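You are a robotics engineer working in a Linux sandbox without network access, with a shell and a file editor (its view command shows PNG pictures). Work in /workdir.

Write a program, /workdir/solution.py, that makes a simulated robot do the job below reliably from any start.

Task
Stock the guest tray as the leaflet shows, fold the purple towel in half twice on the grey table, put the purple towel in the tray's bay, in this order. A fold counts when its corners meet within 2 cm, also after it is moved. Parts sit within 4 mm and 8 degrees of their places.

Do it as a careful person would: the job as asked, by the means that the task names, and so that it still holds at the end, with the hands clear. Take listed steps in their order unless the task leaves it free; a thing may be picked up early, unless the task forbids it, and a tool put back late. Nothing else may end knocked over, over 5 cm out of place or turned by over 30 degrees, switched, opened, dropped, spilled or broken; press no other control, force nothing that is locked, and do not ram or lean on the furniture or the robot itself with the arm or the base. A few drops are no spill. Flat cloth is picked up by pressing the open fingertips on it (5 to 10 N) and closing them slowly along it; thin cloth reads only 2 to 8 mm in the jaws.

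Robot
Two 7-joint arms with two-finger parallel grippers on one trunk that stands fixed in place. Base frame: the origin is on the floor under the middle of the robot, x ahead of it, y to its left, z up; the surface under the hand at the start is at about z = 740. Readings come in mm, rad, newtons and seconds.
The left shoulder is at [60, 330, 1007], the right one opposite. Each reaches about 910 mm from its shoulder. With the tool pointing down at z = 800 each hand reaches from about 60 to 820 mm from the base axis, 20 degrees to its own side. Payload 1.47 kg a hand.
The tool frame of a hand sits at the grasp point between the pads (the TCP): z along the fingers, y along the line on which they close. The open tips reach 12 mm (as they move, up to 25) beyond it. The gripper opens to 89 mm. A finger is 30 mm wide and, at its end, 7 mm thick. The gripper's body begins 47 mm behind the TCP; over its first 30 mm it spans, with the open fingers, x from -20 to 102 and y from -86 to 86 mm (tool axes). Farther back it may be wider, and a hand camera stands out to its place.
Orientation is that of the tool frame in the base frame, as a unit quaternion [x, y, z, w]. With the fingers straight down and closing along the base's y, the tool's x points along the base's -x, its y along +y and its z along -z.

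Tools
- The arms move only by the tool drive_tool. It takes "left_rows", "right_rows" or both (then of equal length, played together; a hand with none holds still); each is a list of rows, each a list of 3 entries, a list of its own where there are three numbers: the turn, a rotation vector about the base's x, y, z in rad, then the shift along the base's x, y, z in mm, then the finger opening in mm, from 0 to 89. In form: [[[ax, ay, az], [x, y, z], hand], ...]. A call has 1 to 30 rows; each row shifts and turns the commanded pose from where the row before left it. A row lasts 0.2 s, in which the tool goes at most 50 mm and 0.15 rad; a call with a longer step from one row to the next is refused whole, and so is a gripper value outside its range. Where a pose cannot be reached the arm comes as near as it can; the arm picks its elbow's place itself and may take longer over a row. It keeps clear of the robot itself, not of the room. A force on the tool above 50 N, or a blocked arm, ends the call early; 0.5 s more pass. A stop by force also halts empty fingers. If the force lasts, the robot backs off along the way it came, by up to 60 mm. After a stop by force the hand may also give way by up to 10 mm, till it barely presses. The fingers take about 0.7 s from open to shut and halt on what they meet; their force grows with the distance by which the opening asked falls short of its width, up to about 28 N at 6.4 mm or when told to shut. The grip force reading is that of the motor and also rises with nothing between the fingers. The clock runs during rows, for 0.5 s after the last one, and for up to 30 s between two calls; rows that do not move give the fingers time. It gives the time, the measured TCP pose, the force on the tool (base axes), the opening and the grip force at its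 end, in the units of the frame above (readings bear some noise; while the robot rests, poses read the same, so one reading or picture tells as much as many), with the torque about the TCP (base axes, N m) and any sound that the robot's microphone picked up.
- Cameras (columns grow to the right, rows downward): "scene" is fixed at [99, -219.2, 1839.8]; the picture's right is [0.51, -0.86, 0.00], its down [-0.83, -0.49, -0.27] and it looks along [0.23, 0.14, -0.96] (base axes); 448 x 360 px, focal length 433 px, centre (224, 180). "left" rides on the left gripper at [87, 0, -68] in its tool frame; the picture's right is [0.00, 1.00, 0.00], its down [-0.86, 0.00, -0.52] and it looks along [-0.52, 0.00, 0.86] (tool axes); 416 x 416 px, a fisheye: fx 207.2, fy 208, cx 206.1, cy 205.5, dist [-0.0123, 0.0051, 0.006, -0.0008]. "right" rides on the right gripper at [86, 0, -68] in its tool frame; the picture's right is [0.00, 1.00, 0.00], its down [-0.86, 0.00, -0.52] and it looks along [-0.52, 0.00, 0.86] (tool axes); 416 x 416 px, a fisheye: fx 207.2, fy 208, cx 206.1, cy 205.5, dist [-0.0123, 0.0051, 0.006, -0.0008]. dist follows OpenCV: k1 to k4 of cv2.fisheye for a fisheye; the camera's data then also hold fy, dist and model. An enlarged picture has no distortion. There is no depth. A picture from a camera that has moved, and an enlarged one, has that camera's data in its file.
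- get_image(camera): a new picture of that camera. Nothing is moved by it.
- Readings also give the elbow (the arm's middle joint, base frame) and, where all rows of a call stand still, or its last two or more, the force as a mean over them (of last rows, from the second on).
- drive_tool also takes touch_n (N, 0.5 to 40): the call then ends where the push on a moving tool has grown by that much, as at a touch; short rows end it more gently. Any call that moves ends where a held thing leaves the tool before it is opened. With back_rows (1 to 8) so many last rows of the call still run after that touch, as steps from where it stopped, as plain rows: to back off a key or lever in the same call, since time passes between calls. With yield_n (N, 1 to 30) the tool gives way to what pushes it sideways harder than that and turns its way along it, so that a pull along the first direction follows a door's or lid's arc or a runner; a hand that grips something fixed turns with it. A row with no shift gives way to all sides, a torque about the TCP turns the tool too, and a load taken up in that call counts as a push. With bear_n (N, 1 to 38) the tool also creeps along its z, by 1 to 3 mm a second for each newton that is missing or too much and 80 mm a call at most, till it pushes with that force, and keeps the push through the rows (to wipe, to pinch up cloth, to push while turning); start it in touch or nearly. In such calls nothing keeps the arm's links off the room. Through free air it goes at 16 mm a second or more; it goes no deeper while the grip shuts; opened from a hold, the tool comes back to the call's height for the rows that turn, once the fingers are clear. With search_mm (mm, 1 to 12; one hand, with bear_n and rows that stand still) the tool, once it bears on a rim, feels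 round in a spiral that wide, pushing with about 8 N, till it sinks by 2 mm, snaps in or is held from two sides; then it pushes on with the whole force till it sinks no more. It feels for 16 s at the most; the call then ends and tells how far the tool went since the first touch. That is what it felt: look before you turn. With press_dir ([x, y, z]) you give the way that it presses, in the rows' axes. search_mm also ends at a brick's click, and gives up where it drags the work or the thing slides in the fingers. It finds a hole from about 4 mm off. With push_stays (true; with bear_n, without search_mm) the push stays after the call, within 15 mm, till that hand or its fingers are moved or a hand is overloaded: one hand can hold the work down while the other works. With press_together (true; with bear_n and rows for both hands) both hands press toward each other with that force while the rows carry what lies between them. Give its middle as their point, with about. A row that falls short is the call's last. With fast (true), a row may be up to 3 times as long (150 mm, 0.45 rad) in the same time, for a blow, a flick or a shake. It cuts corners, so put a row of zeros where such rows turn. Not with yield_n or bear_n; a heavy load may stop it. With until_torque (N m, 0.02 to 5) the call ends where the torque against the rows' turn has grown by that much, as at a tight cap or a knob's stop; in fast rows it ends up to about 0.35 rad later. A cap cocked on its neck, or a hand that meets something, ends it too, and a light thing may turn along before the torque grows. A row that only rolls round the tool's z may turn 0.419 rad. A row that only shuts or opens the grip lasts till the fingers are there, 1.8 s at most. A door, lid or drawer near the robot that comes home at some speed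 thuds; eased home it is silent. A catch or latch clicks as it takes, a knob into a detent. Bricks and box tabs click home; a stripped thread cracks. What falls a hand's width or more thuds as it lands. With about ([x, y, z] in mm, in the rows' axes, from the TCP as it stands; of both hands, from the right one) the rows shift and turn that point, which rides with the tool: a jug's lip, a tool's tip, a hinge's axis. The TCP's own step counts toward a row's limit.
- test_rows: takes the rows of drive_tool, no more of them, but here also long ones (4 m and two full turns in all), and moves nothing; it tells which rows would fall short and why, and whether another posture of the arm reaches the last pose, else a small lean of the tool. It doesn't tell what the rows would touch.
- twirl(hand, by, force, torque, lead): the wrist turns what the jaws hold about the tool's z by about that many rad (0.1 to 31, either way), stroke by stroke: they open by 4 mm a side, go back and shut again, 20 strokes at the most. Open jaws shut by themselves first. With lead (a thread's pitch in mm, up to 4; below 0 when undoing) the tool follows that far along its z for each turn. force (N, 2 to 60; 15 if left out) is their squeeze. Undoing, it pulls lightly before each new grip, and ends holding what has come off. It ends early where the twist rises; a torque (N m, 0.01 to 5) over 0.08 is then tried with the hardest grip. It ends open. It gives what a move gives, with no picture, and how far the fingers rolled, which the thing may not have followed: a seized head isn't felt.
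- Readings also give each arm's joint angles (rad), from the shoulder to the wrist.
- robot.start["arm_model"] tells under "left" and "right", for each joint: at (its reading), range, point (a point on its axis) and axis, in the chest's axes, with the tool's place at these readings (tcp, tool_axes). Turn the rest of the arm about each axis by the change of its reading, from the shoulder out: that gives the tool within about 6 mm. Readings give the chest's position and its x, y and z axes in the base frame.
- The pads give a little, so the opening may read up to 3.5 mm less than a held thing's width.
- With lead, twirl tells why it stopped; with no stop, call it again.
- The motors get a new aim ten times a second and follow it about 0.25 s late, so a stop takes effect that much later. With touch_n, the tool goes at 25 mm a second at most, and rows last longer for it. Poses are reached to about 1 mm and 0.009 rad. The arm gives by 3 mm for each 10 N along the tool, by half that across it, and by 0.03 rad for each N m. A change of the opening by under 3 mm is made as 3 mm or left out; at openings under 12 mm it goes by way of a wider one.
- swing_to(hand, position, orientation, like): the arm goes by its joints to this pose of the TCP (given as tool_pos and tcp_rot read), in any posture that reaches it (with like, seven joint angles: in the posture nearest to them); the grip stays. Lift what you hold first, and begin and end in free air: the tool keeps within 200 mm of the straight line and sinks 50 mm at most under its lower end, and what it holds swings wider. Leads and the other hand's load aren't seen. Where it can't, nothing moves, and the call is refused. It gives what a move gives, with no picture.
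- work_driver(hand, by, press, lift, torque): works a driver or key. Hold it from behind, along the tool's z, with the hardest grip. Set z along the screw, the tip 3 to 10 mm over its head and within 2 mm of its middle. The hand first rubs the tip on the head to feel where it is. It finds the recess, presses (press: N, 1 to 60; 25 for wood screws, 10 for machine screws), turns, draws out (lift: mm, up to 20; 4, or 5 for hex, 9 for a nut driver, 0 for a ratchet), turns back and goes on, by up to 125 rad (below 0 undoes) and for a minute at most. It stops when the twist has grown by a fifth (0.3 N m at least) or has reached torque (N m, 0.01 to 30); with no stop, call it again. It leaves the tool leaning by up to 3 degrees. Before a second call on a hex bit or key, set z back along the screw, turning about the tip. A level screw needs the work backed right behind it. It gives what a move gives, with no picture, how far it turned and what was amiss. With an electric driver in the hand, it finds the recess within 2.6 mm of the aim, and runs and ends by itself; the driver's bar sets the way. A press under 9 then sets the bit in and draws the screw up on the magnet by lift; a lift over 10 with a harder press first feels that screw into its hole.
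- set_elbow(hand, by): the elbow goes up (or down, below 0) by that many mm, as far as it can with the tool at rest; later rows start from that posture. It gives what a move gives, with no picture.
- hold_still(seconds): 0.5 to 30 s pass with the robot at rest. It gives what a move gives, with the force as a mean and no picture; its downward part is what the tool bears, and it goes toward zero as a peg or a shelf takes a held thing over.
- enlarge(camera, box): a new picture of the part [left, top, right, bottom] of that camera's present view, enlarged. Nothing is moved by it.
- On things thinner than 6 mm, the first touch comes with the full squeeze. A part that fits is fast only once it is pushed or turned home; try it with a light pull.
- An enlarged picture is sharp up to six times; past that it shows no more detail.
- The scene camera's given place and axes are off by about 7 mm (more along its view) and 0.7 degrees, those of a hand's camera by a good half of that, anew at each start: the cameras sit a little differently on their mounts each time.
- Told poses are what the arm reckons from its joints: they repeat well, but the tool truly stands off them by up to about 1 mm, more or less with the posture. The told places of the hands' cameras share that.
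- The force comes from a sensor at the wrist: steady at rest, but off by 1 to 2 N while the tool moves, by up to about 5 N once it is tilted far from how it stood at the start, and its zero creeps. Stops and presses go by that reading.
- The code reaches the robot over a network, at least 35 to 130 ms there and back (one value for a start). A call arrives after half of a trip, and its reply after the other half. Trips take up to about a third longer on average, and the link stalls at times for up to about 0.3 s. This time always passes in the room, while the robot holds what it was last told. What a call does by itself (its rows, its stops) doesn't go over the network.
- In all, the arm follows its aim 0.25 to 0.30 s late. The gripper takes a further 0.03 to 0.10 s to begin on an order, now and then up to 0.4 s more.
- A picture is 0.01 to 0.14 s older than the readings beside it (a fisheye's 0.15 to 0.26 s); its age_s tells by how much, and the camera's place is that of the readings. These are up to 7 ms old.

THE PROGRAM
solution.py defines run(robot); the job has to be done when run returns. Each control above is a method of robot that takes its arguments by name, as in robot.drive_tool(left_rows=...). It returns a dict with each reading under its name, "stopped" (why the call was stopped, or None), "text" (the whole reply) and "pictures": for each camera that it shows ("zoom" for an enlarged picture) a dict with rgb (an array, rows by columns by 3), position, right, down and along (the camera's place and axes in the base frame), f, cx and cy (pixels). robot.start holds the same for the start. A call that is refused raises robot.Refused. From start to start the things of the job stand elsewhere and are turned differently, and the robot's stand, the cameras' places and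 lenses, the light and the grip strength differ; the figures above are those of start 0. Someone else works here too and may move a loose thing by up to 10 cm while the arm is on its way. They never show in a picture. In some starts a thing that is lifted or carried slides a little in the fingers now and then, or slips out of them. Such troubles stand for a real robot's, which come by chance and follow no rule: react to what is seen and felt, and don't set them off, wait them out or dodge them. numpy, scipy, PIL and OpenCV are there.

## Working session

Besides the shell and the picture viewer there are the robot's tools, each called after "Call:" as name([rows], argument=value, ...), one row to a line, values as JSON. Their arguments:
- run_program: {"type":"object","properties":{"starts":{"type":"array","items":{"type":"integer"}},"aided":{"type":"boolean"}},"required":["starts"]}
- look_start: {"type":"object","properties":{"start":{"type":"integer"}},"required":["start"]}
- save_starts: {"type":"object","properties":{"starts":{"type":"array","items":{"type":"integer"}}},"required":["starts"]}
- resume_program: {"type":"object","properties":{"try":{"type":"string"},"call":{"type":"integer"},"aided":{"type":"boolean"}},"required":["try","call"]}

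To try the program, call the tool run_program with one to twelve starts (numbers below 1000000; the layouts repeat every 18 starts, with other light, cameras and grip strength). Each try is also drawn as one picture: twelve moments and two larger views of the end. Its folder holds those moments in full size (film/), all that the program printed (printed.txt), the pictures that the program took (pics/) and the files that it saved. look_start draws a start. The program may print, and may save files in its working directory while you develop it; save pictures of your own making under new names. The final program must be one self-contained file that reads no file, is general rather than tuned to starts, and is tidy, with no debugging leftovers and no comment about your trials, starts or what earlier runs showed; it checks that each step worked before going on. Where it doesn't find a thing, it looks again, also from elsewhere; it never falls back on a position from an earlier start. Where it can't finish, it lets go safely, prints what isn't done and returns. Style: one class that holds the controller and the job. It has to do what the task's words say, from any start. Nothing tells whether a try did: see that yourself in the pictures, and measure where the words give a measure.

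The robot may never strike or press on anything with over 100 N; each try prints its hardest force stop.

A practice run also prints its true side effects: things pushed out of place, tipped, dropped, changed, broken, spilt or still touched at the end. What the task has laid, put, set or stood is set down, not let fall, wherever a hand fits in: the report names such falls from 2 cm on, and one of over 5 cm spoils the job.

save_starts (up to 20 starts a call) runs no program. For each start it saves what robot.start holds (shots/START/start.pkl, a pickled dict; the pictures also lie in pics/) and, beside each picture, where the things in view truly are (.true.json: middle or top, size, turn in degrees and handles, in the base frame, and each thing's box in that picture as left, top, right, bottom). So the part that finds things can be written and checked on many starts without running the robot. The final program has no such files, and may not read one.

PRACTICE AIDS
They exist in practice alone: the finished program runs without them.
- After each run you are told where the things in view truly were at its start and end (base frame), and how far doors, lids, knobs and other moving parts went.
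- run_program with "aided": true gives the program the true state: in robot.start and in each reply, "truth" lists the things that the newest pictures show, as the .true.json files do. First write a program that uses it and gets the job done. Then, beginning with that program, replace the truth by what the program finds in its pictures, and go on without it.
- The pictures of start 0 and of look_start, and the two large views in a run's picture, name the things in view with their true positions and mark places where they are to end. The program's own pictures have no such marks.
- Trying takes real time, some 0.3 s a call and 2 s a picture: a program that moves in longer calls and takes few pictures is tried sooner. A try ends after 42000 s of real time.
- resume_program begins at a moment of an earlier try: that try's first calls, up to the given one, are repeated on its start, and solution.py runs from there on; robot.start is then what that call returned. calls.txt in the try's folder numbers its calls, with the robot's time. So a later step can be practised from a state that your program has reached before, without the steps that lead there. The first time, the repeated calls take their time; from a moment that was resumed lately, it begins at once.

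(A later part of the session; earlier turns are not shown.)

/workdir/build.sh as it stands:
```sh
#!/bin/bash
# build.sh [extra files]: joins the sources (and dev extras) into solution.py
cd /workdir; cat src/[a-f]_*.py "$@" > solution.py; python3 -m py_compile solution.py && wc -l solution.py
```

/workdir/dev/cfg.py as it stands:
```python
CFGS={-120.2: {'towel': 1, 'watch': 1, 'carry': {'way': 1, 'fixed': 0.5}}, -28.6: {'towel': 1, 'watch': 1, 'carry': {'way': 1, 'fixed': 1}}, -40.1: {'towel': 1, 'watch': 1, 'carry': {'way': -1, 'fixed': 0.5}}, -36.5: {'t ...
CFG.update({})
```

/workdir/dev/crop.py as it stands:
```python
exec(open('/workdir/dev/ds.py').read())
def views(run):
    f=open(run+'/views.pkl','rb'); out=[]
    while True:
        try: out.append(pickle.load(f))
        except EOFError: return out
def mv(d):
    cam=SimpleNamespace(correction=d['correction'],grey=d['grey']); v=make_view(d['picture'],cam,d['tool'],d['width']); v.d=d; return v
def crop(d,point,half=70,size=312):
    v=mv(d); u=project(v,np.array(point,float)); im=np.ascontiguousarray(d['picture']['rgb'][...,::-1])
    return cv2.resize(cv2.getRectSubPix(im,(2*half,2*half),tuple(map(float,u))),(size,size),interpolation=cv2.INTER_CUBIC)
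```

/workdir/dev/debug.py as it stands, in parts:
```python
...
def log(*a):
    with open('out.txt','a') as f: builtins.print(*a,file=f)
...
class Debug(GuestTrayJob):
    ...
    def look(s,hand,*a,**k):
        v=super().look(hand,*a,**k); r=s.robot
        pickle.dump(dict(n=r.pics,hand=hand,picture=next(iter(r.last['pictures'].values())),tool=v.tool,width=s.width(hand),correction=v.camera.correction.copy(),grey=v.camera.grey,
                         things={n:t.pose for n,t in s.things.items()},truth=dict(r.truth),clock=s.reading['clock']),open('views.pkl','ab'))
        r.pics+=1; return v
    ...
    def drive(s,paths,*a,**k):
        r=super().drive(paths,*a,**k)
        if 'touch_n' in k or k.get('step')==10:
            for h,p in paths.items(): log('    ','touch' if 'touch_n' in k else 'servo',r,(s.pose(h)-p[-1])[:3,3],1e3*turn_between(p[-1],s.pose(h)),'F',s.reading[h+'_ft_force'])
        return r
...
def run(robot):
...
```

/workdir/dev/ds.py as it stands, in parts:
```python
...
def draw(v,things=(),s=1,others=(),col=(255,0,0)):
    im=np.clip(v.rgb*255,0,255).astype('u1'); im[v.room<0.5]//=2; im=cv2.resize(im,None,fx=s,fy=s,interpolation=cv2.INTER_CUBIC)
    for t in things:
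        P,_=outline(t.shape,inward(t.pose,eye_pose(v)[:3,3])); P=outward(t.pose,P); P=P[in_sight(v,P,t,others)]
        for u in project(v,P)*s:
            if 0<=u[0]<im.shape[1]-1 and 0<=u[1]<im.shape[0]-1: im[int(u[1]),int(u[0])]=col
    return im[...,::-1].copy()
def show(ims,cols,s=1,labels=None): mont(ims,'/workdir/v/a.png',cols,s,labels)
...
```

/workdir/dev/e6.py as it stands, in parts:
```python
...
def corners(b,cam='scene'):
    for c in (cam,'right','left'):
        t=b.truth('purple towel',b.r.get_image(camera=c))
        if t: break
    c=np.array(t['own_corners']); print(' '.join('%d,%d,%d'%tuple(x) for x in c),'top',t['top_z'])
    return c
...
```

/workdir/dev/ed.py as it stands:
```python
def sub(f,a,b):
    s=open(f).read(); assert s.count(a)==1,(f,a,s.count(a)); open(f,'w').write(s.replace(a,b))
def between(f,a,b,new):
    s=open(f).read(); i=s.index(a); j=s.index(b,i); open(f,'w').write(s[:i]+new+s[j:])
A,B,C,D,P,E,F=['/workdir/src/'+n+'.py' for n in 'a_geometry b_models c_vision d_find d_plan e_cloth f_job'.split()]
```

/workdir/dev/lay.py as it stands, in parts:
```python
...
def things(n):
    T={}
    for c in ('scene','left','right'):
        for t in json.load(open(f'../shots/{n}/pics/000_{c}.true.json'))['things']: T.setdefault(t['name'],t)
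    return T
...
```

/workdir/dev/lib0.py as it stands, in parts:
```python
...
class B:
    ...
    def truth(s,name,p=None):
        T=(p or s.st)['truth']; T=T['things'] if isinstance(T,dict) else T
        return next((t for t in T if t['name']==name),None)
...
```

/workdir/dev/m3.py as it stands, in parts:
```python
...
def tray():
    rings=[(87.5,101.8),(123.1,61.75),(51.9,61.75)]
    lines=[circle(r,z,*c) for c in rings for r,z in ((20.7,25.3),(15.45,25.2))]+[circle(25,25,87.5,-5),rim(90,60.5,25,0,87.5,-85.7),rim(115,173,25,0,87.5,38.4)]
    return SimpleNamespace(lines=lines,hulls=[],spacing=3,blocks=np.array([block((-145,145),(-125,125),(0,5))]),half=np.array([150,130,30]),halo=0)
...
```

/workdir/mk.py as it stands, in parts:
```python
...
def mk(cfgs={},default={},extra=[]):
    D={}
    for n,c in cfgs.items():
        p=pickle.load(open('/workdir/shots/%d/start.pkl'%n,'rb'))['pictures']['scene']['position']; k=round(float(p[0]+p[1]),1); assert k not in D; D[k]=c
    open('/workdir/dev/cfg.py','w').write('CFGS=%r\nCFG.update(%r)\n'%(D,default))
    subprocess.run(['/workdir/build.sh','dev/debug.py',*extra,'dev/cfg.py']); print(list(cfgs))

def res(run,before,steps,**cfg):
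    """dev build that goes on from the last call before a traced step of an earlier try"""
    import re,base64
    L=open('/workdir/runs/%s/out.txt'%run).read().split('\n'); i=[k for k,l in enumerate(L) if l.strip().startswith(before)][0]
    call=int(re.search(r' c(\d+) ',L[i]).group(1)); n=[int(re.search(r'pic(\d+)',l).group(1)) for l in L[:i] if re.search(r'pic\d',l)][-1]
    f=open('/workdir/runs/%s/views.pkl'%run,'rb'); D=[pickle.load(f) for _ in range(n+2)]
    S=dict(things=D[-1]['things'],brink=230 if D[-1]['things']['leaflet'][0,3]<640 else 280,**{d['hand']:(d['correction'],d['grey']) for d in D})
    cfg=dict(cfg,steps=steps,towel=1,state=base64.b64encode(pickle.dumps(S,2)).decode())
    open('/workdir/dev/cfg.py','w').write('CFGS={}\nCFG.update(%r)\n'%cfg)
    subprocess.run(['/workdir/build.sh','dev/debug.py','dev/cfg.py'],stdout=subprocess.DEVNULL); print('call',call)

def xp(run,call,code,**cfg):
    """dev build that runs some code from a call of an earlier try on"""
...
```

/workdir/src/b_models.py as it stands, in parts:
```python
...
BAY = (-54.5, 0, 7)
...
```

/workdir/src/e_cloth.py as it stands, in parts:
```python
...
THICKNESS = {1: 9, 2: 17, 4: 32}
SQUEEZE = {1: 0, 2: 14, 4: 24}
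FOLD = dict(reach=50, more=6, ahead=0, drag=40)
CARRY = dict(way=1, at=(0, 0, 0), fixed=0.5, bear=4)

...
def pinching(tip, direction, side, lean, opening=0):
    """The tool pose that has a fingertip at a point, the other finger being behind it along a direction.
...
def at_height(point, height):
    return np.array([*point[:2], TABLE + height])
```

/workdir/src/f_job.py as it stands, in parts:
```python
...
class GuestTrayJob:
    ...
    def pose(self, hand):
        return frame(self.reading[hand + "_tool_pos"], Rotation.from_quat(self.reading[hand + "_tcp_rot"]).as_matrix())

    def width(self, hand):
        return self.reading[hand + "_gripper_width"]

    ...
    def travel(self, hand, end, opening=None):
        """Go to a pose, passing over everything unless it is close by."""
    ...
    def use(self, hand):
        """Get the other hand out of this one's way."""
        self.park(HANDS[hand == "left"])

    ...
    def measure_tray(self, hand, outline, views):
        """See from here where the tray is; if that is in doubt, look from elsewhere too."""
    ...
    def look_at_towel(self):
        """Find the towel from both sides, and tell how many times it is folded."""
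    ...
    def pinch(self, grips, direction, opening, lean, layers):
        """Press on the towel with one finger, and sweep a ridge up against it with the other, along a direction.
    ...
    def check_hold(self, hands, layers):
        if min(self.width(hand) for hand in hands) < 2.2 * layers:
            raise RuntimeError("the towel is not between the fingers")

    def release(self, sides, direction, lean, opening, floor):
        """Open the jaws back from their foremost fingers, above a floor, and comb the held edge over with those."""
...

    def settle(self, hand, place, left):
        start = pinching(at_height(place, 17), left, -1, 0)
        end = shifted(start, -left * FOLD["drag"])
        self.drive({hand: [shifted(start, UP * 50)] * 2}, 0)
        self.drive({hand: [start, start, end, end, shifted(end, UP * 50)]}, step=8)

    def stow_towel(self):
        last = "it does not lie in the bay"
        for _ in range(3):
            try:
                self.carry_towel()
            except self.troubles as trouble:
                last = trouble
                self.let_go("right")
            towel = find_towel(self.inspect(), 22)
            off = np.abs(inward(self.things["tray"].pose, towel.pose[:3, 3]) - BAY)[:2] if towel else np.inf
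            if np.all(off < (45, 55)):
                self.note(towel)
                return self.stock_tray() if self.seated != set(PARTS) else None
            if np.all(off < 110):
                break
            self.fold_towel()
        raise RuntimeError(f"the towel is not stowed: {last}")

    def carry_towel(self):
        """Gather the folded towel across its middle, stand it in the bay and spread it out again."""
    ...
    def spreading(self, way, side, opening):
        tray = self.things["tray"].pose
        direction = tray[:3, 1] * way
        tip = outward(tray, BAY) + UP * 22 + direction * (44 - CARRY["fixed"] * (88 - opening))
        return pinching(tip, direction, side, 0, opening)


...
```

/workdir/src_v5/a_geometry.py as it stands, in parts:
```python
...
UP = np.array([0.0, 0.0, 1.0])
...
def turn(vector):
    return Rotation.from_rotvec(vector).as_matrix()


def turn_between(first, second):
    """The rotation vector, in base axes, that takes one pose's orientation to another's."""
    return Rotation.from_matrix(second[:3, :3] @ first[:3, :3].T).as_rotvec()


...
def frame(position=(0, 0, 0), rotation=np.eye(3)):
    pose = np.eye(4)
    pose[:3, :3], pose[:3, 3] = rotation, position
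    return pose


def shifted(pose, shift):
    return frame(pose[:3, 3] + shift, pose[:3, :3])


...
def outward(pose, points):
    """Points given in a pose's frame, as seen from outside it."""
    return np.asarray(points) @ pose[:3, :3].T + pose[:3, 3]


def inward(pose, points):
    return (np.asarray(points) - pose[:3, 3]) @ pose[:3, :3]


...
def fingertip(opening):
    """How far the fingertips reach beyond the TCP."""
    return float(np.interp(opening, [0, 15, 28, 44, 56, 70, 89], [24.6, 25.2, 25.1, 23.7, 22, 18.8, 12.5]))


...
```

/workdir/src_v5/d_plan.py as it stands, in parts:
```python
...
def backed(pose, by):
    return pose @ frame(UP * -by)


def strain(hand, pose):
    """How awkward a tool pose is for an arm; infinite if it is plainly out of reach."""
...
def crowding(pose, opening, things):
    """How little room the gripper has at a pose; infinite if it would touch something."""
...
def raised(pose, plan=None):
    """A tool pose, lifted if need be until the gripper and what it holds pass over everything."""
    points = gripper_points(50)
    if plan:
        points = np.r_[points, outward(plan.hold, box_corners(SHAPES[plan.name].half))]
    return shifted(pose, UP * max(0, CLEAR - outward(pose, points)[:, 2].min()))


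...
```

```bash
cd /workdir; cat > dev/xb.py <<'E'
def bpeek(s,tag):
    h='right'; s.look(h); T=s.robot.truth['purple towel']; tr=s.things['tray'].pose@frame(BAY,turn(UP*np.pi/2)); c=inward(tr,T['own_corners'])[[0,3,2,1]]
    if c[0,1]*0+(c[:,0].mean()-inward(tr,T['centre'])[0])>0 and not hasattr(s,'flip'): s.flip=True
    s.flip=getattr(s,'flip',False)
    if s.flip: tr=tr@frame(rotation=turn(UP*np.pi)); c=inward(tr,T['own_corners'])[[0,3,2,1]]
    t=inward(tr,backed(s.pose(h),-fingertip(s.width(h)))[:3,3]); sp=np.linalg.norm((c[:,None]-c[None])[...,:2],axis=2).max()
    log('    PEEK %-7s w%4.1f F%5.1f tips %4d%4d%4d |'%(tag,s.width(h),s.reading[h+'_ft_force'][2],*t),' |'.join('%4d%4d%4d'%tuple(x.round()) for x in c),'| mid',inward(tr,T['centre']).round(),'top %d S%.0f'%(T['top_z']-747,sp))
Debug.bpeek=bpeek
E
python3 - <<'E'
import re
s=open('/workdir/mk.py').read()
s=s.replace("""subprocess.run(['/workdir/build.sh','dev/debug.py','dev/cfg.py'],stdout=subprocess.DEVNULL)
""","""subprocess.run(['/workdir/build.sh','dev/debug.py','dev/xb.py','dev/cfg.py'],stdout=subprocess.DEVNULL)
""")
open('/workdir/mk.py','w').write(s)
import mk
mk.xp('046_start0',77,'''
s.openings['right']=24.0; s.bpeek('hang'); here=s.pose(h); log(s.reading['right_ft_force'])
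way,side=min(product((-1,1),(-1,1)),key=lambda o:np.linalg.norm(turn_between(here,s.spreading(*o,24))))
tr=s.things['tray'].pose; d=tr[:3,1]*way
P=lambda a,z,o:pinching(outward(tr,BAY)+UP*z+d*(a+o/2),d,side,0,o)
for z in(80,60,40,22):
    s.drive({h:[P(0,z,24)]},step=12); s.bpeek('z%d'%z)
O=[24]*3+[*np.arange(88,27,-3.4)[::-1]]
s.drive({h:[P(0,22,o) for o in O]},O,bear_n=4,awaited='left the tool'); s.bpeek('opened')
s.drive({h:[shifted(s.pose(h),UP*90)]},step=25); s.bpeek('free')
''')
E
```

```text
(no output)
```

Call:
resume_program(try="046_start0", call=77, aided=true)

```text
start 0: the program ran to its end; ended at 176 s after 13 calls; force stops 0; side effects: none; picture: runs/047_start0/film.png
truly, at the start (base frame, mm): bamboo guest tray middle [435.0, -358.0, 752.0], turned 82.0 degrees; white soap dish middle [317.0, 407.0, 758.0], turned -135.0 degrees; bamboo soap rack middle [438.0, 376.0, 753.0], turned -111.0 degrees; orange guest soap middle [297.0, 317.0, 762.0], turned -6.0 degrees; blue tooth mug middle [398.0, 227.0, 790.0], turned -92.0 degrees; green guest bottle middle [308.0, 241.0, 790.0], turned -2.0 degrees; pink guest bottle middle [328.0, 195.0, 790.0], turned 175.0 degrees; yellow guest bottle middle [390.0, 157.0, 790.0], turned -2.0 degrees; purple towel middle [426.0, 20.0, 743.0], its own corners [[256.0, 148.0, 754.0], [248.0, -98.0, 743.0], [592.0, -106.0, 743.0], [603.0, 136.0, 744.0]], 100% lying open; grey table top [645.0, -20.0, 740.0], turned -90.0 degrees; tray's bay top [428.0, -412.0, 747.0], turned 82.0 degrees; guest tray leaflet middle [712.0, -111.0, 873.0], turned -90.0 degrees; toiletries board middle [355.0, 289.0, 744.0], turned -92.0 degrees
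truly, at the end (base frame, mm): bamboo guest tray middle [435.0, -358.0, 752.0], turned 82.0 degrees; white soap dish middle [317.0, 407.0, 758.0], turned -135.0 degrees; bamboo soap rack middle [438.0, 376.0, 753.0], turned -111.0 degrees; orange guest soap middle [297.0, 317.0, 762.0], turned -6.0 degrees; blue tooth mug middle [398.0, 227.0, 790.0], turned -92.0 degrees; green guest bottle middle [305.0, 247.0, 790.0], turned 7.0 degrees; pink guest bottle middle [333.0, 245.0, 790.0], turned 171.0 degrees; yellow guest bottle middle [390.0, 157.0, 790.0], turned -2.0 degrees; purple towel middle [411.0, -412.0, 768.0], its own corners [[423.0, -463.0, 750.0], [473.0, -473.0, 762.0], [436.0, -482.0, 750.0], [426.0, -479.0, 750.0]], 21% lying open; grey table top [645.0, -20.0, 740.0], turned -90.0 degrees; tray's bay top [428.0, -412.0, 747.0], turned 82.0 degrees; toiletries board middle [355.0, 289.0, 744.0], turned -92.0 degrees; guest tray leaflet middle [712.0, -111.0, 873.0], turned -90.0 degrees
```

```bash
cd /workdir; cat runs/047_start0/out.txt | cut -c1-200;  python3 - <<'E'
exec(open('/workdir/dev/crop.py').read())
D=views('runs/047_start0')
show([np.ascontiguousarray(np.clip(d['picture']['rgb'][40:340,58:358,::-1]*1.3,0,255).astype('u1')) for d in D[:8]],4,1)
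E
```

```text
CFG {'steps': ['xp'], 'towel': 1, 'watch': 1}
    PEEK hang    w24.4 F -0.1 tips    0   0 170 |   -7  54 103 | -17  69 113 | -30  66 125 | -49  55 153 | mid [  1.   4. 156.] top 214 S43
[0.1, -0.5, -0.1]
    PEEK z80     w24.4 F -0.3 tips    0   0  80 |   -8  54  14 | -17  68  24 | -30  65  35 | -50  55  63 | mid [ 0.  3. 66.] top 124 S43
    PEEK z60     w24.4 F  0.2 tips    0   0  59 |   -5  53   3 | -10  68   4 | -27  65  13 | -49  55  41 | mid [ 2.  2. 45.] top 102 S44
    PEEK z40     w24.4 F  0.4 tips    0   0  40 |   -5  53   3 |  -9  69   3 | -25  65   3 | -49  56  23 | mid [ 3.  3. 31.] top 83 S44
    PEEK z22     w24.8 F  8.4 tips   -1   0  24 |   -5  53   2 |  -9  69   4 | -24  65   3 | -50  56  14 | mid [ 3.  2. 22.] top 66 S45
    PEEK opened  w88.0 F  1.6 tips    0   0  20 |   -3  51   3 |  -7  67   5 | -18  67   3 | -51  55  22 | mid [17.  1. 20.] top 58 S49
    PEEK free    w88.0 F  0.2 tips    1   0 110 |   -3  51   3 |  -8  67   3 | -18  68   3 | -53  54  15 | mid [16.  2. 21.] top 57 S51
END t176 calls 13 pics 7 cpu 2 left bulges 333 524
```

View /workdir/v/a.png

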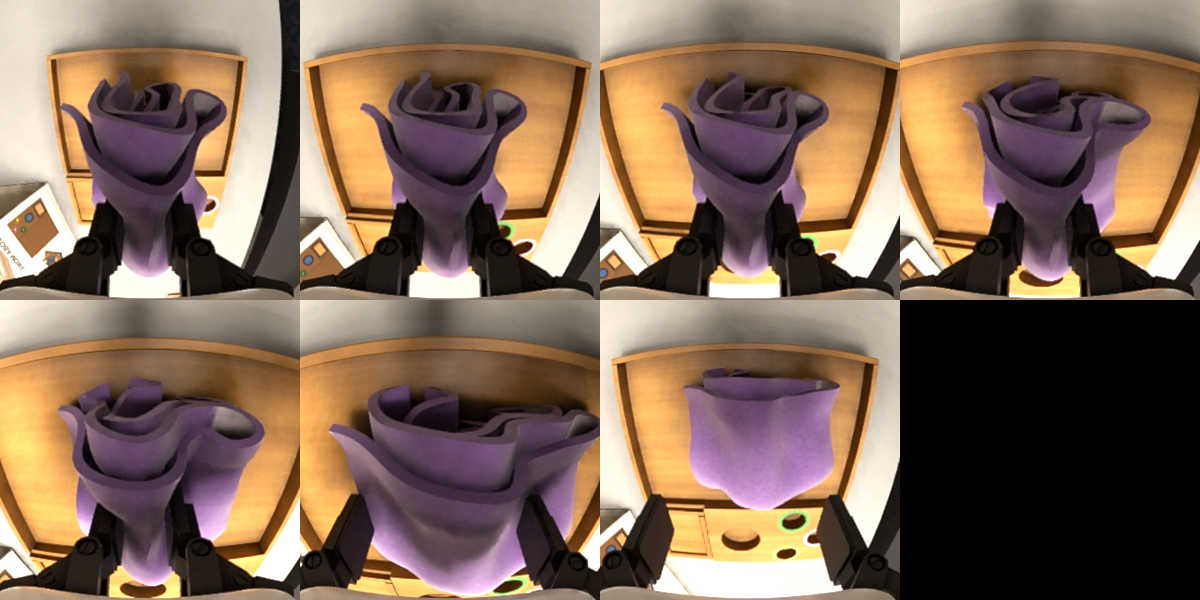

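```bash
cd /workdir; for d in runs/040_*; do head -1 $d/out.txt | sed "s/.*'hop': //; s/, 'fold.*//"; awk '/^carry_towel/{f=1} f' $d/out.txt | grep -E "PEEK (before|pinched|hang|down|free)" | head -5 | cut -c10-125 | sed 's/ \+/ /g'; done
```

```text
{'at': (-40, 0), 'd': (0, 1), 'o': 88}
{'at': (-30, -40), 'd': (1, 0), 'o': 88}
{'at': (-35, 20), 'd': (1, 0), 'o': 88}
{'at': (0, 0), 'd': (1, 0), 'o': 88, 'last': 24}
{'at': (-25, 15), 'd': (-1, 1), 'o': 88}
{'at': (26, 0), 'd': (-1, 0), 'o': 76, 'lean': 0.25}
{'at': (-31, 35), 'd': (1, 0), 'o': 72, 'lean': 0.3}
{'at': (-60, 15), 'd': (0, -1), 'o': 68, 'lean': 0.3}
{'at': (-45, 45), 'd': (1, 0), 'o': 70}
{'at': (-40, 0), 'd': (0, 1), 'o': 88, 'last': 24}
{'at': (-55, 5), 'd': (0, 1), 'o': 83, 'lean': 0.25, 'last': 24}
{'at': (0, 0), 'd': (0, 1), 'o': 64, 'bear': 10}
```

```bash
cd /workdir; for d in runs/040_*; do head -1 $d/out.txt | sed "s/.*'hop': //; s/, 'fold.*//"; grep -E "PEEK (before|pinched|hang|down|free)" $d/out.txt| sed -n 4,8p | cut -c10-125 | sed 's/ \+/ /g;s/| mid.*top/top/'; done
```

```text
{'at': (-40, 0), 'd': (0, 1), 'o': 88}
before w88.8 tips 20-104 170 | -91 46 3 | -85 54 7 | -83 64 12 | -81 54 27 top 34
pinched w22.0 tips -37 36 14 | -88 43 3 | -86 51 3 | -84 63 3 | -73 67 13 top 55
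hang w21.2 tips -38 34 141 | -89 40 126 | -86 45 125 | -86 54 121 | -75 64 136 top 
down w21.2 tips -37 37 22 | -87 43 7 | -85 48 6 | -85 58 3 | -73 67 17 top 64
free w86.0 tips -37 37 94 | -89 41 3 | -85 49 3 | -90 80 10 | -82 82 30 top 47
{'at': (-30, -40), 'd': (1, 0), 'o': 88}
before w88.9 tips 3-123 170 | -86 55 3 | -85 63 8 | -84 66 14 | -80 51 27 top 35
pinched w22.1 tips 7 -39 14 | -25 46 3 | -28 54 8 | -33 55 12 | -39 37 30 top 59
hang w21.3 tips 4 -41 141 | -21 42 111 | -30 49 123 | -33 53 133 | -40 36 152 top 
down w21.3 tips 8 -38 24 | -37 30 15 | -40 43 18 | -40 49 24 | -39 37 41 top 67
free w86.1 tips 7 -39 97 | -22 22 13 | -31 33 10 | -28 58 8 | -32 48 29 top 64
{'at': (-35, 20), 'd': (1, 0), 'o': 88}
before w88.9 tips 14-112 170 | -76 57 3 | -77 61 9 | -83 65 14 | -85 52 28 top 32
pinched w23.0 tips 1 23 15 | -5 59 4 | -5 65 12 | -15 68 12 | -20 54 14 top 51
hang w21.8 tips 0 20 141 | -3 55 129 | -2 62 138 | -14 66 138 | -20 51 140 top 
down w21.8 tips 2 24 23 | -2 59 11 | -1 66 20 | -14 70 21 | -19 55 22 top 60
free w86.2 tips 1 23 96 | 12 57 7 | 4 65 3 | -24 71 3 | -37 62 14 top 59
{'at': (0, 0), 'd': (1, 0), 'o': 88, 'last': 24}
before w88.4 tips 16-106 170 | -87 46 3 | -85 54 8 | -81 62 12 | -76 54 26 top 38
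pinched w25.6 tips 33 0 14 | -22 46 3 | -21 54 8 | -18 62 13 | -15 51 26 top 57
hang w25.6 tips 32 -1 141 | 17 46 82 | 8 56 91 | 5 66 103 | -11 49 122 top 
down w25.6 tips 33 1 22 | -1 53 3 | -5 63 6 | -4 72 10 | -7 58 23 top 66
free w86.7 tips 33 0 95 | -41 49 3 | -47 59 8 | -49 66 12 | -41 55 26 top 34
{'at': (-25, 15), 'd': (-1, 1), 'o': 88}
before w88.8 tips 19-104 169 | -88 48 3 | -85 57 7 | -85 64 12 | -81 54 27 top 35
pinched w15.1 tips -49 40 13 | -81 46 2 | -76 53 3 | -76 60 9 | -75 54 17 top 
hang w14.3 tips -51 39 139 | -54 58 83 | -71 49 110 | -75 56 115 | -78 52 128 top 
down w14.3 tips -49 41 23 | -52 59 2 | -75 56 15 | -75 60 21 | -74 54 25 top 
free w85.1 tips -49 40 95 | -67 73 3 | -87 62 15 | -94 70 20 | -96 73 27 top 
{'at': (26, 0), 'd': (-1, 0), 'o': 76, 'lean': 0.25}
before w88.8 tips 17-137 170 | -81 54 3 | -76 62 7 | -83 64 12 | -74 51 28 top 41
pinched w17.5 tips 30 0 10 | -81 55 3 | -77 63 7 | -84 65 12 | -75 51 28 top 62
hang w16.8 tips -15 -1 156 | -9 42 29 | -16 55 40 | -21 61 39 | -37 45 54 top 
down w16.8 tips 44 1 20 | -29 49 3 | -43 65 3 | -76 63 3 | -65 50 23 top 68
free w59.7 tips 65 1 104 | -31 49 3 | -45 65 4 | -77 63 3 | -66 50 22 top 38
{'at': (-31, 35), 'd': (1, 0), 'o': 72, 'lean': 0.3}
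before w88.8 tips 23-108 170 | -90 51 3 | -86 60 7 | -80 65 12 | -78 54 27 top 34
pinched w13.6 tips -32 35 9 | -38 46 8 | -40 60 16 | -47 60 49 | -40 55 51 top 54
hang w13.2 tips 10 34 156 | 6 45 156 | 3 59 164 | -4 59 197 | 3 54 199 top 
down w12.8 tips -46 36 19 | -53 46 17 | -55 60 26 | -62 61 60 | -55 55 62 top 
free w59.6 tips -68 36 103 | -100 47 3 | -96 60 5 | -96 63 13 | -94 51 25 top 
{'at': (-60, 15), 'd': (0, -1), 'o': 68, 'lean': 0.3}
before w88.5 tips 4-107 171 | -91 50 3 | -88 61 8 | -80 67 16 | -76 56 27 top 34
pinched w14.3 tips -59 16 10 | -84 25 3 | -85 25 15 | -78 28 27 | -74 24 48 top 50
hang w12.9 tips -60 -27 158 | -85 -20 152 | -87 -20 164 | -80 -16 175 | -75 -20 196 top 
down w13.2 tips -58 31 21 | -84 38 12 | -85 39 26 | -78 42 37 | -74 39 59 top 
free w59.9 tips -59 53 103 | -81 62 3 | -78 72 3 | -72 74 8 | -70 74 32 top 
{'at': (-45, 45), 'd': (1, 0), 'o': 70}
before w88.8 tips 19-109 170 | -73 53 3 | -74 59 9 | -81 65 16 | -73 52 28 top 35
pinched w14.8 tips -17 45 13 | -22 49 5 | -22 56 12 | -23 63 9 | -23 52 35 top 51
hang w14.4 tips -19 44 140 | -22 49 133 | -23 56 139 | -24 62 137 | -24 52 162 top 
down w14.0 tips -16 46 25 | -20 51 17 | -20 58 24 | -22 64 21 | -22 54 47 top 
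free w68.0 tips -18 43 104 | -29 53 18 | -34 67 22 | -43 77 14 | -49 70 34 top 
{'at': (-40, 0), 'd': (0, 1), 'o': 88, 'last': 24}
before w88.8 tips 18-108 170 | -80 49 3 | -72 57 7 | -85 64 12 | -84 56 26 top 32
pinched w26.9 tips -39 32 14 | -79 47 2 | -71 54 2 | -83 63 6 | -80 65 15 top 52
hang w25.9 tips -40 32 142 | -82 36 120 | -74 41 116 | -86 53 119 | -83 62 135 top 
down w25.9 tips -39 32 24 | -81 36 3 | -73 41 2 | -84 55 3 | -82 63 17 top 61
free w86.7 tips -40 32 95 | -81 14 6 | -73 20 2 | -90 73 3 | -91 72 14 top 46
{'at': (-55, 5), 'd': (0, 1), 'o': 83, 'lean': 0.25, 'last': 24}
before w88.7 tips -5-111 170 | -84 53 3 | -81 60 7 | -80 66 12 | -81 53 26 top 34
pinched w26.8 tips -54 0 7 | -84 58 3 | -79 66 8 | -80 70 14 | -80 52 31 top 46
hang w24.8 tips -55 44 154 | -93 52 88 | -88 64 90 | -90 70 98 | -82 87 124 top 
down w24.5 tips -54 -15 18 | -89 45 3 | -91 48 9 | -93 48 14 | -83 37 27 top 
free w60.5 tips -55 -32 102 | -94 49 3 | -96 52 9 | -98 53 14 | -90 40 26 top 
{'at': (0, 0), 'd': (0, 1), 'o': 64, 'bear': 10}
before w88.8 tips 0-122 169 | -78 59 3 | -79 65 9 | -85 67 16 | -80 50 27 top 34
pinched w13.2 tips 2 23 12 | -72 70 3 | -72 76 9 | -78 79 15 | -72 67 26 top 44
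hang w13.2 tips 0 23 138 | -69 65 3 | -72 50 88 | -79 66 103 | -69 69 128 top 
down w12.7 tips 3 23 22 | -74 65 3 | -70 22 9 | -65 77 3 | -64 74 30 top 55
free w63.7 tips 1 22 101 | -75 65 3 | -71 23 8 | -75 71 6 | -78 67 32 top 53
```

```bash
cd /workdir; for d in runs/040_start2 runs/040_start3 runs/040_start35 runs/040_start17 runs/040_start14 runs/040_start13; do head -1 $d/out.txt | sed "s/.*'hop': //; s/, 'fold.*//"; grep -E "PEEK (before|pinched|hang|down|free)|HOPP|TROUB" $d/out.txt| sed -n 9,16p | cut -c1-135 | sed 's/ \+/ /g;s/| mid.*top/top/'; done; git -C /workdir log --oneline 2>/dev/null | head -3; sed -n '/def carry_towel/,/^def run/p' src_v4/f_job.py
```

```text
{'at': (-45, 45), 'd': (1, 0), 'o': 70}
HOPPED 0, 0,18 -11, 10,22 -24, 13,14 -25, 5,34 top 55 SPREAD 28 at [280. -34.] -26deg
 PEEK before w88.8 tips 31-113 171 | -25 43 18 | -31 57 22 | -40 66 14 | -46 59 34 top 55
 PEEK pinched w10.4 tips -19 45 19 | -23 29 12 | -26 52 3 | -40 65 3 | -23 60 24 top 53
 PEEK hang w10.0 tips -19 43 146 | -23 27 139 | -24 49 130 | -37 63 125 | -23 59 151 top 178
 PEEK down w10.0 tips -18 46 28 | -22 29 20 | -24 52 12 | -37 66 8 | -22 61 33 top 66
 PEEK free w68.0 tips -19 46 99 | -33 34 25 | -21 58 29 | -23 77 24 | -20 75 46 top 59
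HOPPED 0, 0,25 -13, 24,29 -30, 33,24 -26, 34,46 top 59 SPREAD 45 at [272. -43.] -54deg
{'at': (-40, 0), 'd': (0, 1), 'o': 88, 'last': 24}
HOPPED 0, 0, 6 9, 3, 2 15, 58, 3 13, 57,14 top 46 SPREAD 60 at [236. 75.] 26deg
 PEEK before w86.7 tips 0-136 170 | -76 0 6 | -67 5 2 | -74 60 3 | -75 59 14 top 46
 PEEK pinched w27.2 tips -38 33 10 | -62 35 10 | -48 33 3 | -70 61 3 | -68 67 7 top 52
 PEEK hang w26.4 tips -40 32 137 | -64 35 136 | -50 34 130 | -74 50 116 | -70 63 126 top 179
 PEEK down w26.4 tips -37 33 19 | -62 34 18 | -48 34 12 | -70 56 3 | -68 63 9 top 61
 PEEK free w88.0 tips -37 33 86 | -74 37 5 | -58 31 2 | -59 71 3 | -75 85 13 top 52
HOPPED 0, 0, 5 13,-10, 2 23, 27, 3 12, 45,13 top 52 SPREAD 56 at [229. 112.] 29deg
{'at': (-55, 5), 'd': (0, 1), 'o': 83, 'lean': 0.25, 'last': 24}
HOPPED 0, 0, 3 -1, 2, 9 -3, 3,14 3, -9,26 top 44 SPREAD 15 at [274. -23.] 11deg
 PEEK before w88.7 tips -13-112 171 | -70 56 3 | -71 59 9 | -73 60 14 | -67 46 26 top 44
 PEEK pinched w26.5 tips -54 0 7 | -73 59 3 | -73 61 9 | -76 62 15 | -70 46 27 top 49
 PEEK hang w22.3 tips -55 43 154 | -74 51 86 | -74 61 92 | -75 67 98 | -69 83 123 top 196
 PEEK down w22.3 tips -54 -14 17 | -82 42 3 | -80 46 8 | -80 48 14 | -74 34 26 top 62
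 PEEK free w59.6 tips -54 -33 102 | -87 43 3 | -85 47 8 | -86 49 13 | -79 37 25 top 53
HOPPED 0, 0, 3 2, 3, 8 1, 5,13 6, -7,25 top 53 SPREAD 14 at [261. -40.] 24deg
{'at': (-60, 15), 'd': (0, -1), 'o': 68, 'lean': 0.3}
HOPPED 0, 0, 3 0, 10, 3 5, 14, 8 7, 15,32 top 53 SPREAD 17 at [293. -15.] -21deg
 PEEK before w88.8 tips 41 -97 170 | -81 43 3 | -79 54 3 | -74 58 8 | -72 58 32 top 53
 PEEK pinched w12.9 tips -60 19 14 | -86 22 14 | -85 25 12 | -80 26 18 | -78 26 49 top 55
 PEEK hang w12.3 tips -59 -26 163 | -86 -24 162 | -85 -21 160 | -80 -21 166 | -77 -20 197 top 200
 PEEK down w12.3 tips -60 34 24 | -86 37 23 | -85 40 21 | -80 41 27 | -77 41 58 top 60
 PEEK free w59.6 tips -60 57 107 | -82 53 3 | -73 75 3 | -72 76 9 | -65 78 26 top 55
HOPPED 0, 0, 3 2, 23, 3 2, 24, 9 8, 28,26 top 55 SPREAD 30 at [294. -5.] -34deg
{'at': (-31, 35), 'd': (1, 0), 'o': 72, 'lean': 0.3}
HOPPED 0, 0, 3 5, 11, 5 5, 14,13 6, 2,25 top 32 SPREAD 16 at [226. 38.] 0deg
 PEEK before w88.8 tips 24-111 170 | -86 49 3 | -81 61 5 | -81 64 13 | -80 52 25 top 32
 PEEK pinched w62.0 tips -61 35 0 | -91 49 3 | -91 62 7 | -90 64 20 | -82 53 37 top 37
{'at': (26, 0), 'd': (-1, 0), 'o': 76, 'lean': 0.25}
 PEEK free w59.7 tips 65 1 104 | -31 49 3 | -45 65 4 | -77 63 3 | -66 50 22 top 38
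HOPPED 0, 0, 3 -15, 14, 4 -47, 9, 3 -34, -2,22 top 38 SPREAD 48 at [294. 142.] -6deg
 PEEK before w88.4 tips 6-103 170 | -40 52 3 | -54 68 4 | -86 67 3 | -75 53 22 top 38
 PEEK pinched w15.5 tips 30 0 12 | -41 53 3 | -55 69 3 | -86 68 3 | -74 54 23 top 60
 PEEK hang w14.9 tips -14 0 158 | -5 33 33 | -8 51 35 | -12 61 36 | -31 49 59 top 206
 PEEK down w14.9 tips 45 0 22 | -49 43 3 | -59 59 5 | -79 58 3 | -65 47 26 top 70
 PEEK free w60.4 tips 66 0 106 | -49 43 3 | -60 59 4 | -80 58 3 | -65 47 25 top 34
HOPPED 0, 0, 3 -10, 16, 4 -30, 15, 3 -15, 4,25 top 34 SPREAD 34 at [285. 133.] 1deg
    def carry_towel(self):
        """Take the folded towel by its spine, near the corners, and draw it into the bay over the outer wall."""
        towel, hand, reach, lean = self.things["towel"], "right", CARRY["reach"], CARRY["lean"]
        left, place = towel.pose[:3, 1], outward(towel.pose, [*((CARRY["s"], reach) - towel.size / 2), 0])
        bundle = SimpleNamespace(name="bundle", hand=hand, hold=frame(UP * 90))
        self.use(hand)

        def poses(side):
            return [pinching(at_height(place, 30), left, side, lean), *laying(self.things["tray"], side)]
        sides = sorted((-1, 1), key=lambda side: sum(strain(hand, pose) for pose in poses(side)))
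        side = next((side for side in sides if self.can_do(bundle, [*poses(side)[:2], poses(side)[-1]])), sides[0])
        self.pinch({hand: (place, side)}, left, reach, lean, 4)
        self.load = bundle
        self.drive({hand: [shifted(self.pose(hand), left * out + UP * up) for out, up in LIFTING]}, step=20)
        self.travel(hand, raised(laying(self.things["tray"], side)[0], bundle))
        self.check_hold([hand], 4)
        self.measure_tray(hand, "tray", [])
        self.lay(hand, laying(self.things["tray"], side))
        self.release({hand: side}, unit(np.cross(self.pose(hand)[:3, 0], UP)) * side, CARRY["last"], CARRY["open"], 8)

    def lay(self, hand, path):
        self.drive({hand: path}, step=20)


def run(robot):
```

```bash
cd /workdir; cp -r src src_v6; python3 - <<'E'
exec(open('/workdir/dev/ed.py').read())
between(F,'    def carry_towel(self):','def run(robot)','''    def carry_towel(self):
        """Scoop up the folded towel beside its four corners and draw it out flat in the bay."""
        towel, hand = self.things["towel"], "right"
        self.use(hand)
        if towel.corners[:2, 0].min() < self.brink + 30:
            self.draw(hand, outward(towel.pose, [towel.size[0] / 2 - 25, 0, 0]), towel.pose[:3, 0])
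            self.look_at_towel()
            self.use(hand)
        towel = self.things["towel"]
        ahead, left = towel.pose[:3, 0], towel.pose[:3, 1]
        place = towel.corners[0] + CARRY["reach"] * ahead - CARRY["inset"] * left
        side, way = min(product((-1, 1), repeat=2), key=lambda option: self.laying_strain(hand, *option) + strain(
            hand, pinching(at_height(place, 30), ahead, option[0], CARRY["lean"])))
        self.pinch({hand: (place, side)}, ahead, CARRY["reach"] + 17, CARRY["lean"], 4)
        self.load = SimpleNamespace(name="bundle", hand=hand, hold=frame(UP * 100))
        self.drive({hand: [shifted(self.pose(hand), ahead * out + UP * up) for out, up in CARRY["lifting"]]}, step=20)
        self.travel(hand, raised(laying(self.things["tray"], side, way)[0], self.load))
        self.check_hold([hand], 4)
        self.measure_tray(hand, "tray", [])
        self.lay(hand, laying(self.things["tray"], side, way))
        self.load = None
        self.release({hand: -side}, self.things["tray"].pose[:3, 1] * way, CARRY["back"], CARRY["open"], CARRY["floor"])

    def lay(self, hand, path):
        self.drive({hand: path}, step=15)

    def laying_strain(self, hand, side, way):
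        path = laying(self.things["tray"], side, way)
        others = [thing for thing in self.others("towel") if thing.name != "tray"]
        return strain(hand, path[0]) + strain(hand, path[-1]) + crowding(path[-1], 60, others)


''')
sub(F,'''self.release({hand: -side}, self.things''','''self.release({hand: side}, self.things''')
between(F,'    def settle(self','    def stow_towel','''    def draw(self, hand, place, direction):
        """Draw the folded towel along the table, with the shut fingers resting on it."""
        start = min((pinching(at_height(place, 17), direction, side, 0) for side in (-1, 1)),
                    key=lambda pose: strain(hand, pose))
        end = shifted(start, direction * FOLD["drag"])
        self.travel(hand, shifted(start, UP * 50), 0)
        self.drive({hand: [start, start, end, end, shifted(end, UP * 50)]}, step=8)

    def settle(self, hand, place, left):
        start = pinching(at_height(place, 17), left, -1, 0)
        end = shifted(start, -left * FOLD["drag"])
        self.drive({hand: [shifted(start, UP * 50)] * 2}, 0)
        self.drive({hand: [start, start, end, end, shifted(end, UP * 50)]}, step=8)

''')
sub(E,'SQUEEZE = {1: 0, 2: 14, 4: 24}','SQUEEZE = {1: 0, 2: 14, 4: 14}')
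sub(E,'CARRY = dict(way=1, at=(0, 0, 0), fixed=0.5, bear=4)','''CARRY = dict(reach=55, inset=30, lean=0.3, back=0.15, open=60, floor=11, lifting=((16, 27), (34, 55), (44, 150)),
             laying=((90, 160, 0.3), (80, 110, 0.3), (50, 70, 0.3), (20, 40, 0.3), (0, 24, 0.3), (-5, 20, 0.3)))''')
open(E,'a').write('''

def laying(tray, side, way):
    """Tool poses that set the hanging towel's far end down in the bay and draw the rest out towards the other end."""
    ahead = tray[:3, 1] * way
    last = outward(tray, BAY) + ahead * (CARRY["reach"] - 86) + np.cross(UP, ahead) * (65 - CARRY["inset"])
    return [pinching(last + ahead * out + UP * up, ahead, side, lean, 14) for out, up, lean in CARRY["laying"]]
''')
open('/workdir/dev/xb.py','a').write('''
def steps(s):
    if s.load is None or True:
        d=s.drive
        def lay(h,path):
            for i in range(0,len(path),2): d({h:path[i:i+2]},step=15); s.bpeek('lay')
            def dr(paths,*a,**k):
                r=d(paths,*a,**k); s.bpeek('rel'); return r
            s.drive=dr
        s.lay=lay
Debug.steps=steps
''')
import mk
mk.xp('046_start0',67,'''
s.steps(); s.look_at_towel(); s.carry_towel()
''')
E
cat > vw.sh <<'E'
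#!/bin/bash
# vw.sh RUN k,k,k : central crops of the wide views
cd /workdir; python3 - "$@" <<'P'
import sys
exec(open('/workdir/dev/crop.py').read())
D=views('runs/'+sys.argv[1])
show([np.ascontiguousarray(np.clip(D[int(k)]['picture']['rgb'][40:340,58:358,::-1]*1.3,0,255).astype('u1')) for k in sys.argv[2].split(',')],4,1)
P
E
chmod +x vw.sh
```

```text
(no output)
```

Call:
resume_program(try="046_start0", call=67, aided=true)

```text
start 0: the program ran to its end; ended at 169 s after 14 calls; force stops 0; side effects: none; picture: runs/048_start0/film.png
truly, at the start (base frame, mm): bamboo guest tray middle [435.0, -358.0, 752.0], turned 82.0 degrees; white soap dish middle [317.0, 407.0, 758.0], turned -135.0 degrees; bamboo soap rack middle [438.0, 376.0, 753.0], turned -111.0 degrees; orange guest soap middle [297.0, 317.0, 762.0], turned -6.0 degrees; blue tooth mug middle [398.0, 227.0, 790.0], turned -92.0 degrees; green guest bottle middle [308.0, 241.0, 790.0], turned -2.0 degrees; pink guest bottle middle [328.0, 195.0, 790.0], turned 175.0 degrees; yellow guest bottle middle [390.0, 157.0, 790.0], turned -2.0 degrees; purple towel middle [426.0, 20.0, 743.0], its own corners [[256.0, 148.0, 754.0], [248.0, -98.0, 743.0], [592.0, -106.0, 743.0], [603.0, 136.0, 744.0]], 100% lying open; grey table top [645.0, -20.0, 740.0], turned -90.0 degrees; tray's bay top [428.0, -412.0, 747.0], turned 82.0 degrees; guest tray leaflet middle [712.0, -111.0, 873.0], turned -90.0 degrees; toiletries board middle [355.0, 289.0, 744.0], turned -92.0 degrees
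truly, at the end (base frame, mm): bamboo guest tray middle [435.0, -358.0, 752.0], turned 82.0 degrees; white soap dish middle [317.0, 407.0, 758.0], turned -135.0 degrees; bamboo soap rack middle [438.0, 376.0, 753.0], turned -111.0 degrees; orange guest soap middle [297.0, 317.0, 762.0], turned -6.0 degrees; blue tooth mug middle [398.0, 227.0, 790.0], turned -92.0 degrees; green guest bottle middle [305.0, 247.0, 790.0], turned 7.0 degrees; pink guest bottle middle [333.0, 245.0, 790.0], turned 171.0 degrees; yellow guest bottle middle [390.0, 157.0, 790.0], turned -2.0 degrees; purple towel middle [364.0, 29.0, 752.0], its own corners [[280.0, 82.0, 743.0], [289.0, 87.0, 767.0], [286.0, 94.0, 756.0], [281.0, 94.0, 748.0]], 28% lying open; grey table top [645.0, -20.0, 740.0], turned -90.0 degrees; tray's bay top [428.0, -412.0, 747.0], turned 82.0 degrees; toiletries board middle [355.0, 289.0, 744.0], turned -92.0 degrees; guest tray leaflet middle [712.0, -111.0, 873.0], turned -90.0 degrees
CRASH
```

```bash
cd /workdir; cat runs/048_start0/out.txt | cut -c1-200; ./vw.sh 048_start0 -11,-10,-7,-6,-5,-3,-2,-1
```

```text
CFG {'steps': ['xp'], 'towel': 1, 'watch': 1}
look_at_towel  [t134 c0 cpu1]
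    pic1 towel [326.6  29.8 740. ] yaw -2 r0.93 size [171.6 130.5] c0 err [ 6.9 10.3]   0,  0, 3   1, 11, 8   5, 12,16   9,  5,27 top 34 SPREAD 13 at [240.  84.] -2deg
carry_towel  [t137 c4 cpu2]
 look_at_towel  [t153 c7 cpu2]
  swing left [t161 c9 cpu2]
    pic3 towel [366.5  26.9 740. ] yaw -2 r0.94 size [170.3 130.1] c0 err [ 6.4 10.7]   0,  0, 3   0, 12, 8   5, 12,16   8,  5,27 top 33 SPREAD 13 at [280.  82.] -2deg
  !! TROUBLE TypeError("'types.SimpleNamespace' object is not subscriptable")
Traceback (most recent call last):
  File "solution.py", line 1749, in run
    for name in CFG['steps']: getattr(job,name)()
                              ~~~~~~~~~~~~~~~~~^^
  File "solution.py", line 1778, in xp
    s.steps(); s.look_at_towel(); s.carry_towel()
                                  ~~~~~~~~~~~~~^^
  File "solution.py", line 1728, in g
    try: return f(s,*a,**k)
                ~^^^^^^^^^^
  File "solution.py", line 1587, in carry_towel
    side, way = min(product((-1, 1), repeat=2), key=lambda option: self.laying_strain(hand, *option) + strain(
                ~~~^^^^^^^^^^^^^^^^^^^^^^^^^^^^^^^^^^^^^^^^^^^^^^^^^^^^^^^^^^^^^^^^^^^^^^^^^^^^^^^^^^^^^^^^^^^
  File "solution.py", line 1587, in <lambda>
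    side, way = min(product((-1, 1), repeat=2), key=lambda option: self.laying_strain(hand, *option) + strain(
                                                                   ~~~~~~~~~~~~~~~~~~^^^^^^^^^^^^^^^
  File "solution.py", line 1603, in laying_strain
    path = laying(self.things["tray"], side, way)
  File "solution.py", line 964, in laying
    ahead = tray[:3, 1] * way
            ~~~~^^^^^^^
TypeError: 'types.SimpleNamespace' object is not subscriptable

END t169 calls 14 pics 4 cpu 2 left bulges 337 525Traceback (most recent call last):
  File "<stdin>", line 4, in <module>
IndexError: list index out of range
```

View /workdir/v/a.png

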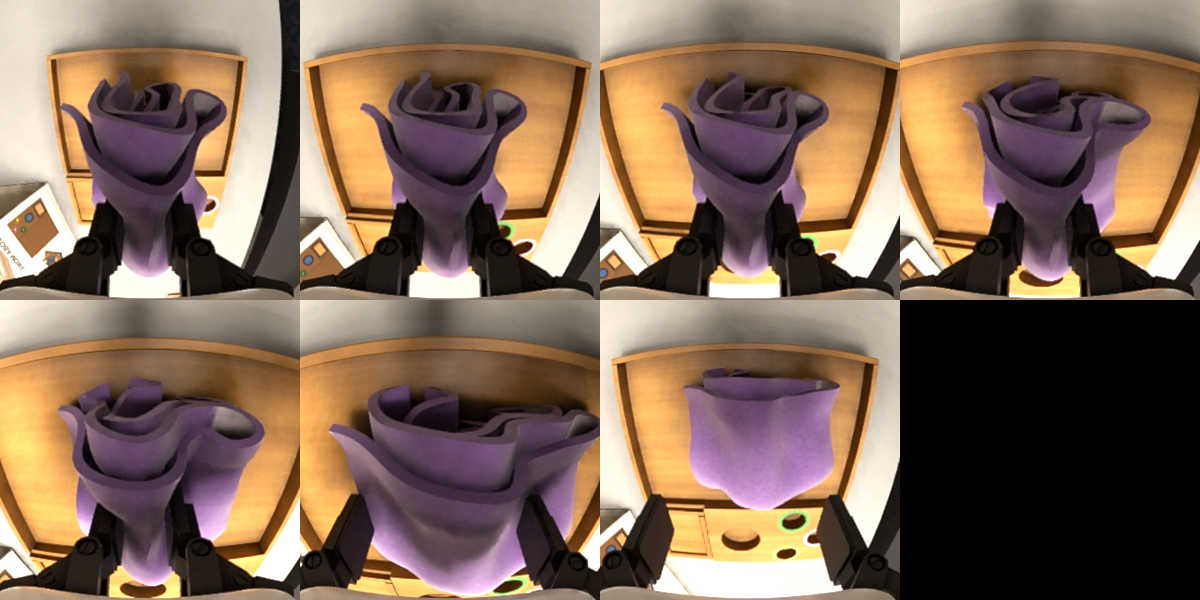

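```bash
cd /workdir; sed -i 's/laying(self.things\["tray"\], side, way)/laying(self.things["tray"].pose, side, way)/g' src/f_job.py; python3 - <<'E'
import mk
mk.xp('046_start0',67,'''
s.steps(); s.look_at_towel(); s.carry_towel()
''')
E
```

```text
(no output)
```

Call:
resume_program(try="046_start0", call=67, aided=true)

```text
start 0: the program ran to its end; ended at 203 s after 28 calls; force stops 0; side effects: gt towel is still touched; picture: runs/049_start0/film.png
truly, at the start (base frame, mm): bamboo guest tray middle [435.0, -358.0, 752.0], turned 82.0 degrees; white soap dish middle [317.0, 407.0, 758.0], turned -135.0 degrees; bamboo soap rack middle [438.0, 376.0, 753.0], turned -111.0 degrees; orange guest soap middle [297.0, 317.0, 762.0], turned -6.0 degrees; blue tooth mug middle [398.0, 227.0, 790.0], turned -92.0 degrees; green guest bottle middle [308.0, 241.0, 790.0], turned -2.0 degrees; pink guest bottle middle [328.0, 195.0, 790.0], turned 175.0 degrees; yellow guest bottle middle [390.0, 157.0, 790.0], turned -2.0 degrees; purple towel middle [426.0, 20.0, 743.0], its own corners [[256.0, 148.0, 754.0], [248.0, -98.0, 743.0], [592.0, -106.0, 743.0], [603.0, 136.0, 744.0]], 100% lying open; grey table top [645.0, -20.0, 740.0], turned -90.0 degrees; tray's bay top [428.0, -412.0, 747.0], turned 82.0 degrees; guest tray leaflet middle [712.0, -111.0, 873.0], turned -90.0 degrees; toiletries board middle [355.0, 289.0, 744.0], turned -92.0 degrees
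truly, at the end (base frame, mm): bamboo guest tray middle [435.0, -358.0, 752.0], turned 82.0 degrees; white soap dish middle [317.0, 407.0, 758.0], turned -135.0 degrees; bamboo soap rack middle [438.0, 376.0, 753.0], turned -111.0 degrees; orange guest soap middle [297.0, 317.0, 762.0], turned -6.0 degrees; blue tooth mug middle [398.0, 227.0, 790.0], turned -92.0 degrees; green guest bottle middle [305.0, 247.0, 790.0], turned 7.0 degrees; pink guest bottle middle [333.0, 245.0, 790.0], turned 171.0 degrees; yellow guest bottle middle [390.0, 157.0, 790.0], turned -2.0 degrees; purple towel middle [432.0, -373.0, 924.0], its own corners [[418.0, -326.0, 947.0], [447.0, -340.0, 1022.0], [429.0, -323.0, 989.0], [428.0, -318.0, 983.0]], 12% lying open; grey table top [645.0, -20.0, 740.0], turned -90.0 degrees; tray's bay top [428.0, -412.0, 747.0], turned 82.0 degrees; toiletries board middle [355.0, 289.0, 744.0], turned -92.0 degrees; guest tray leaflet middle [712.0, -111.0, 873.0], turned -90.0 degrees
CRASH
```

```bash
cd /workdir; tail -n +8 runs/049_start0/out.txt | cut -c1-200; ./vw.sh 049_start0 -11,-10,-7,-6,-5,-3,-2,-1
```

```text
    stretch 12
    hold [(17.6, 15.4, 776)]
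    PEEK pinched w17.6 tips  -29  33  12 |  -37  54  12 | -44  64  21 | -47  63  29 | -34  58  61 | mid [ 8.  4. 15.] top 62
    force 15.4
    hold [(15.6, 5.8, 1007)]
    PEEK hang    w15.6 tips   18-466 242 |   31-485 233 |  36-496 247 |  34-496 265 |  26-483 291 | mid [  15. -452.  197.] top 291
 search tray right [t192 c22 cpu2]
  !! TROUBLE KeyError('mug')
Traceback (most recent call last):
  File "solution.py", line 1749, in run
    for name in CFG['steps']: getattr(job,name)()
                              ~~~~~~~~~~~~~~~~~^^
  File "solution.py", line 1778, in xp
    s.steps(); s.look_at_towel(); s.carry_towel()
                                  ~~~~~~~~~~~~~^^
  File "solution.py", line 1728, in g
    try: return f(s,*a,**k)
                ~^^^^^^^^^^
  File "solution.py", line 1594, in carry_towel
    self.measure_tray(hand, "tray", [])
    ~~~~~~~~~~~~~~~~~^^^^^^^^^^^^^^^^^^
  File "solution.py", line 1697, in measure_tray
    super().measure_tray(h,*a)
    ~~~~~~~~~~~~~~~~~~~~^^^^^^
  File "solution.py", line 1327, in measure_tray
    self.search("tray", hand)
    ~~~~~~~~~~~^^^^^^^^^^^^^^
  File "solution.py", line 1728, in g
    try: return f(s,*a,**k)
                ~^^^^^^^^^^
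  File "solution.py", line 1175, in search
    self.note(thing)
    ~~~~~~~~~^^^^^^^
  File "solution.py", line 1648, in note
    super().note(t); s.tell(t)
    ~~~~~~~~~~~~^^^
  File "solution.py", line 1137, in note
    self.things[name].pose = move @ self.things[name].pose
                                    ~~~~~~~~~~~^^^^^^
KeyError: 'mug'

END t203 calls 28 pics 11 cpu 4 left bulges 338 527
```

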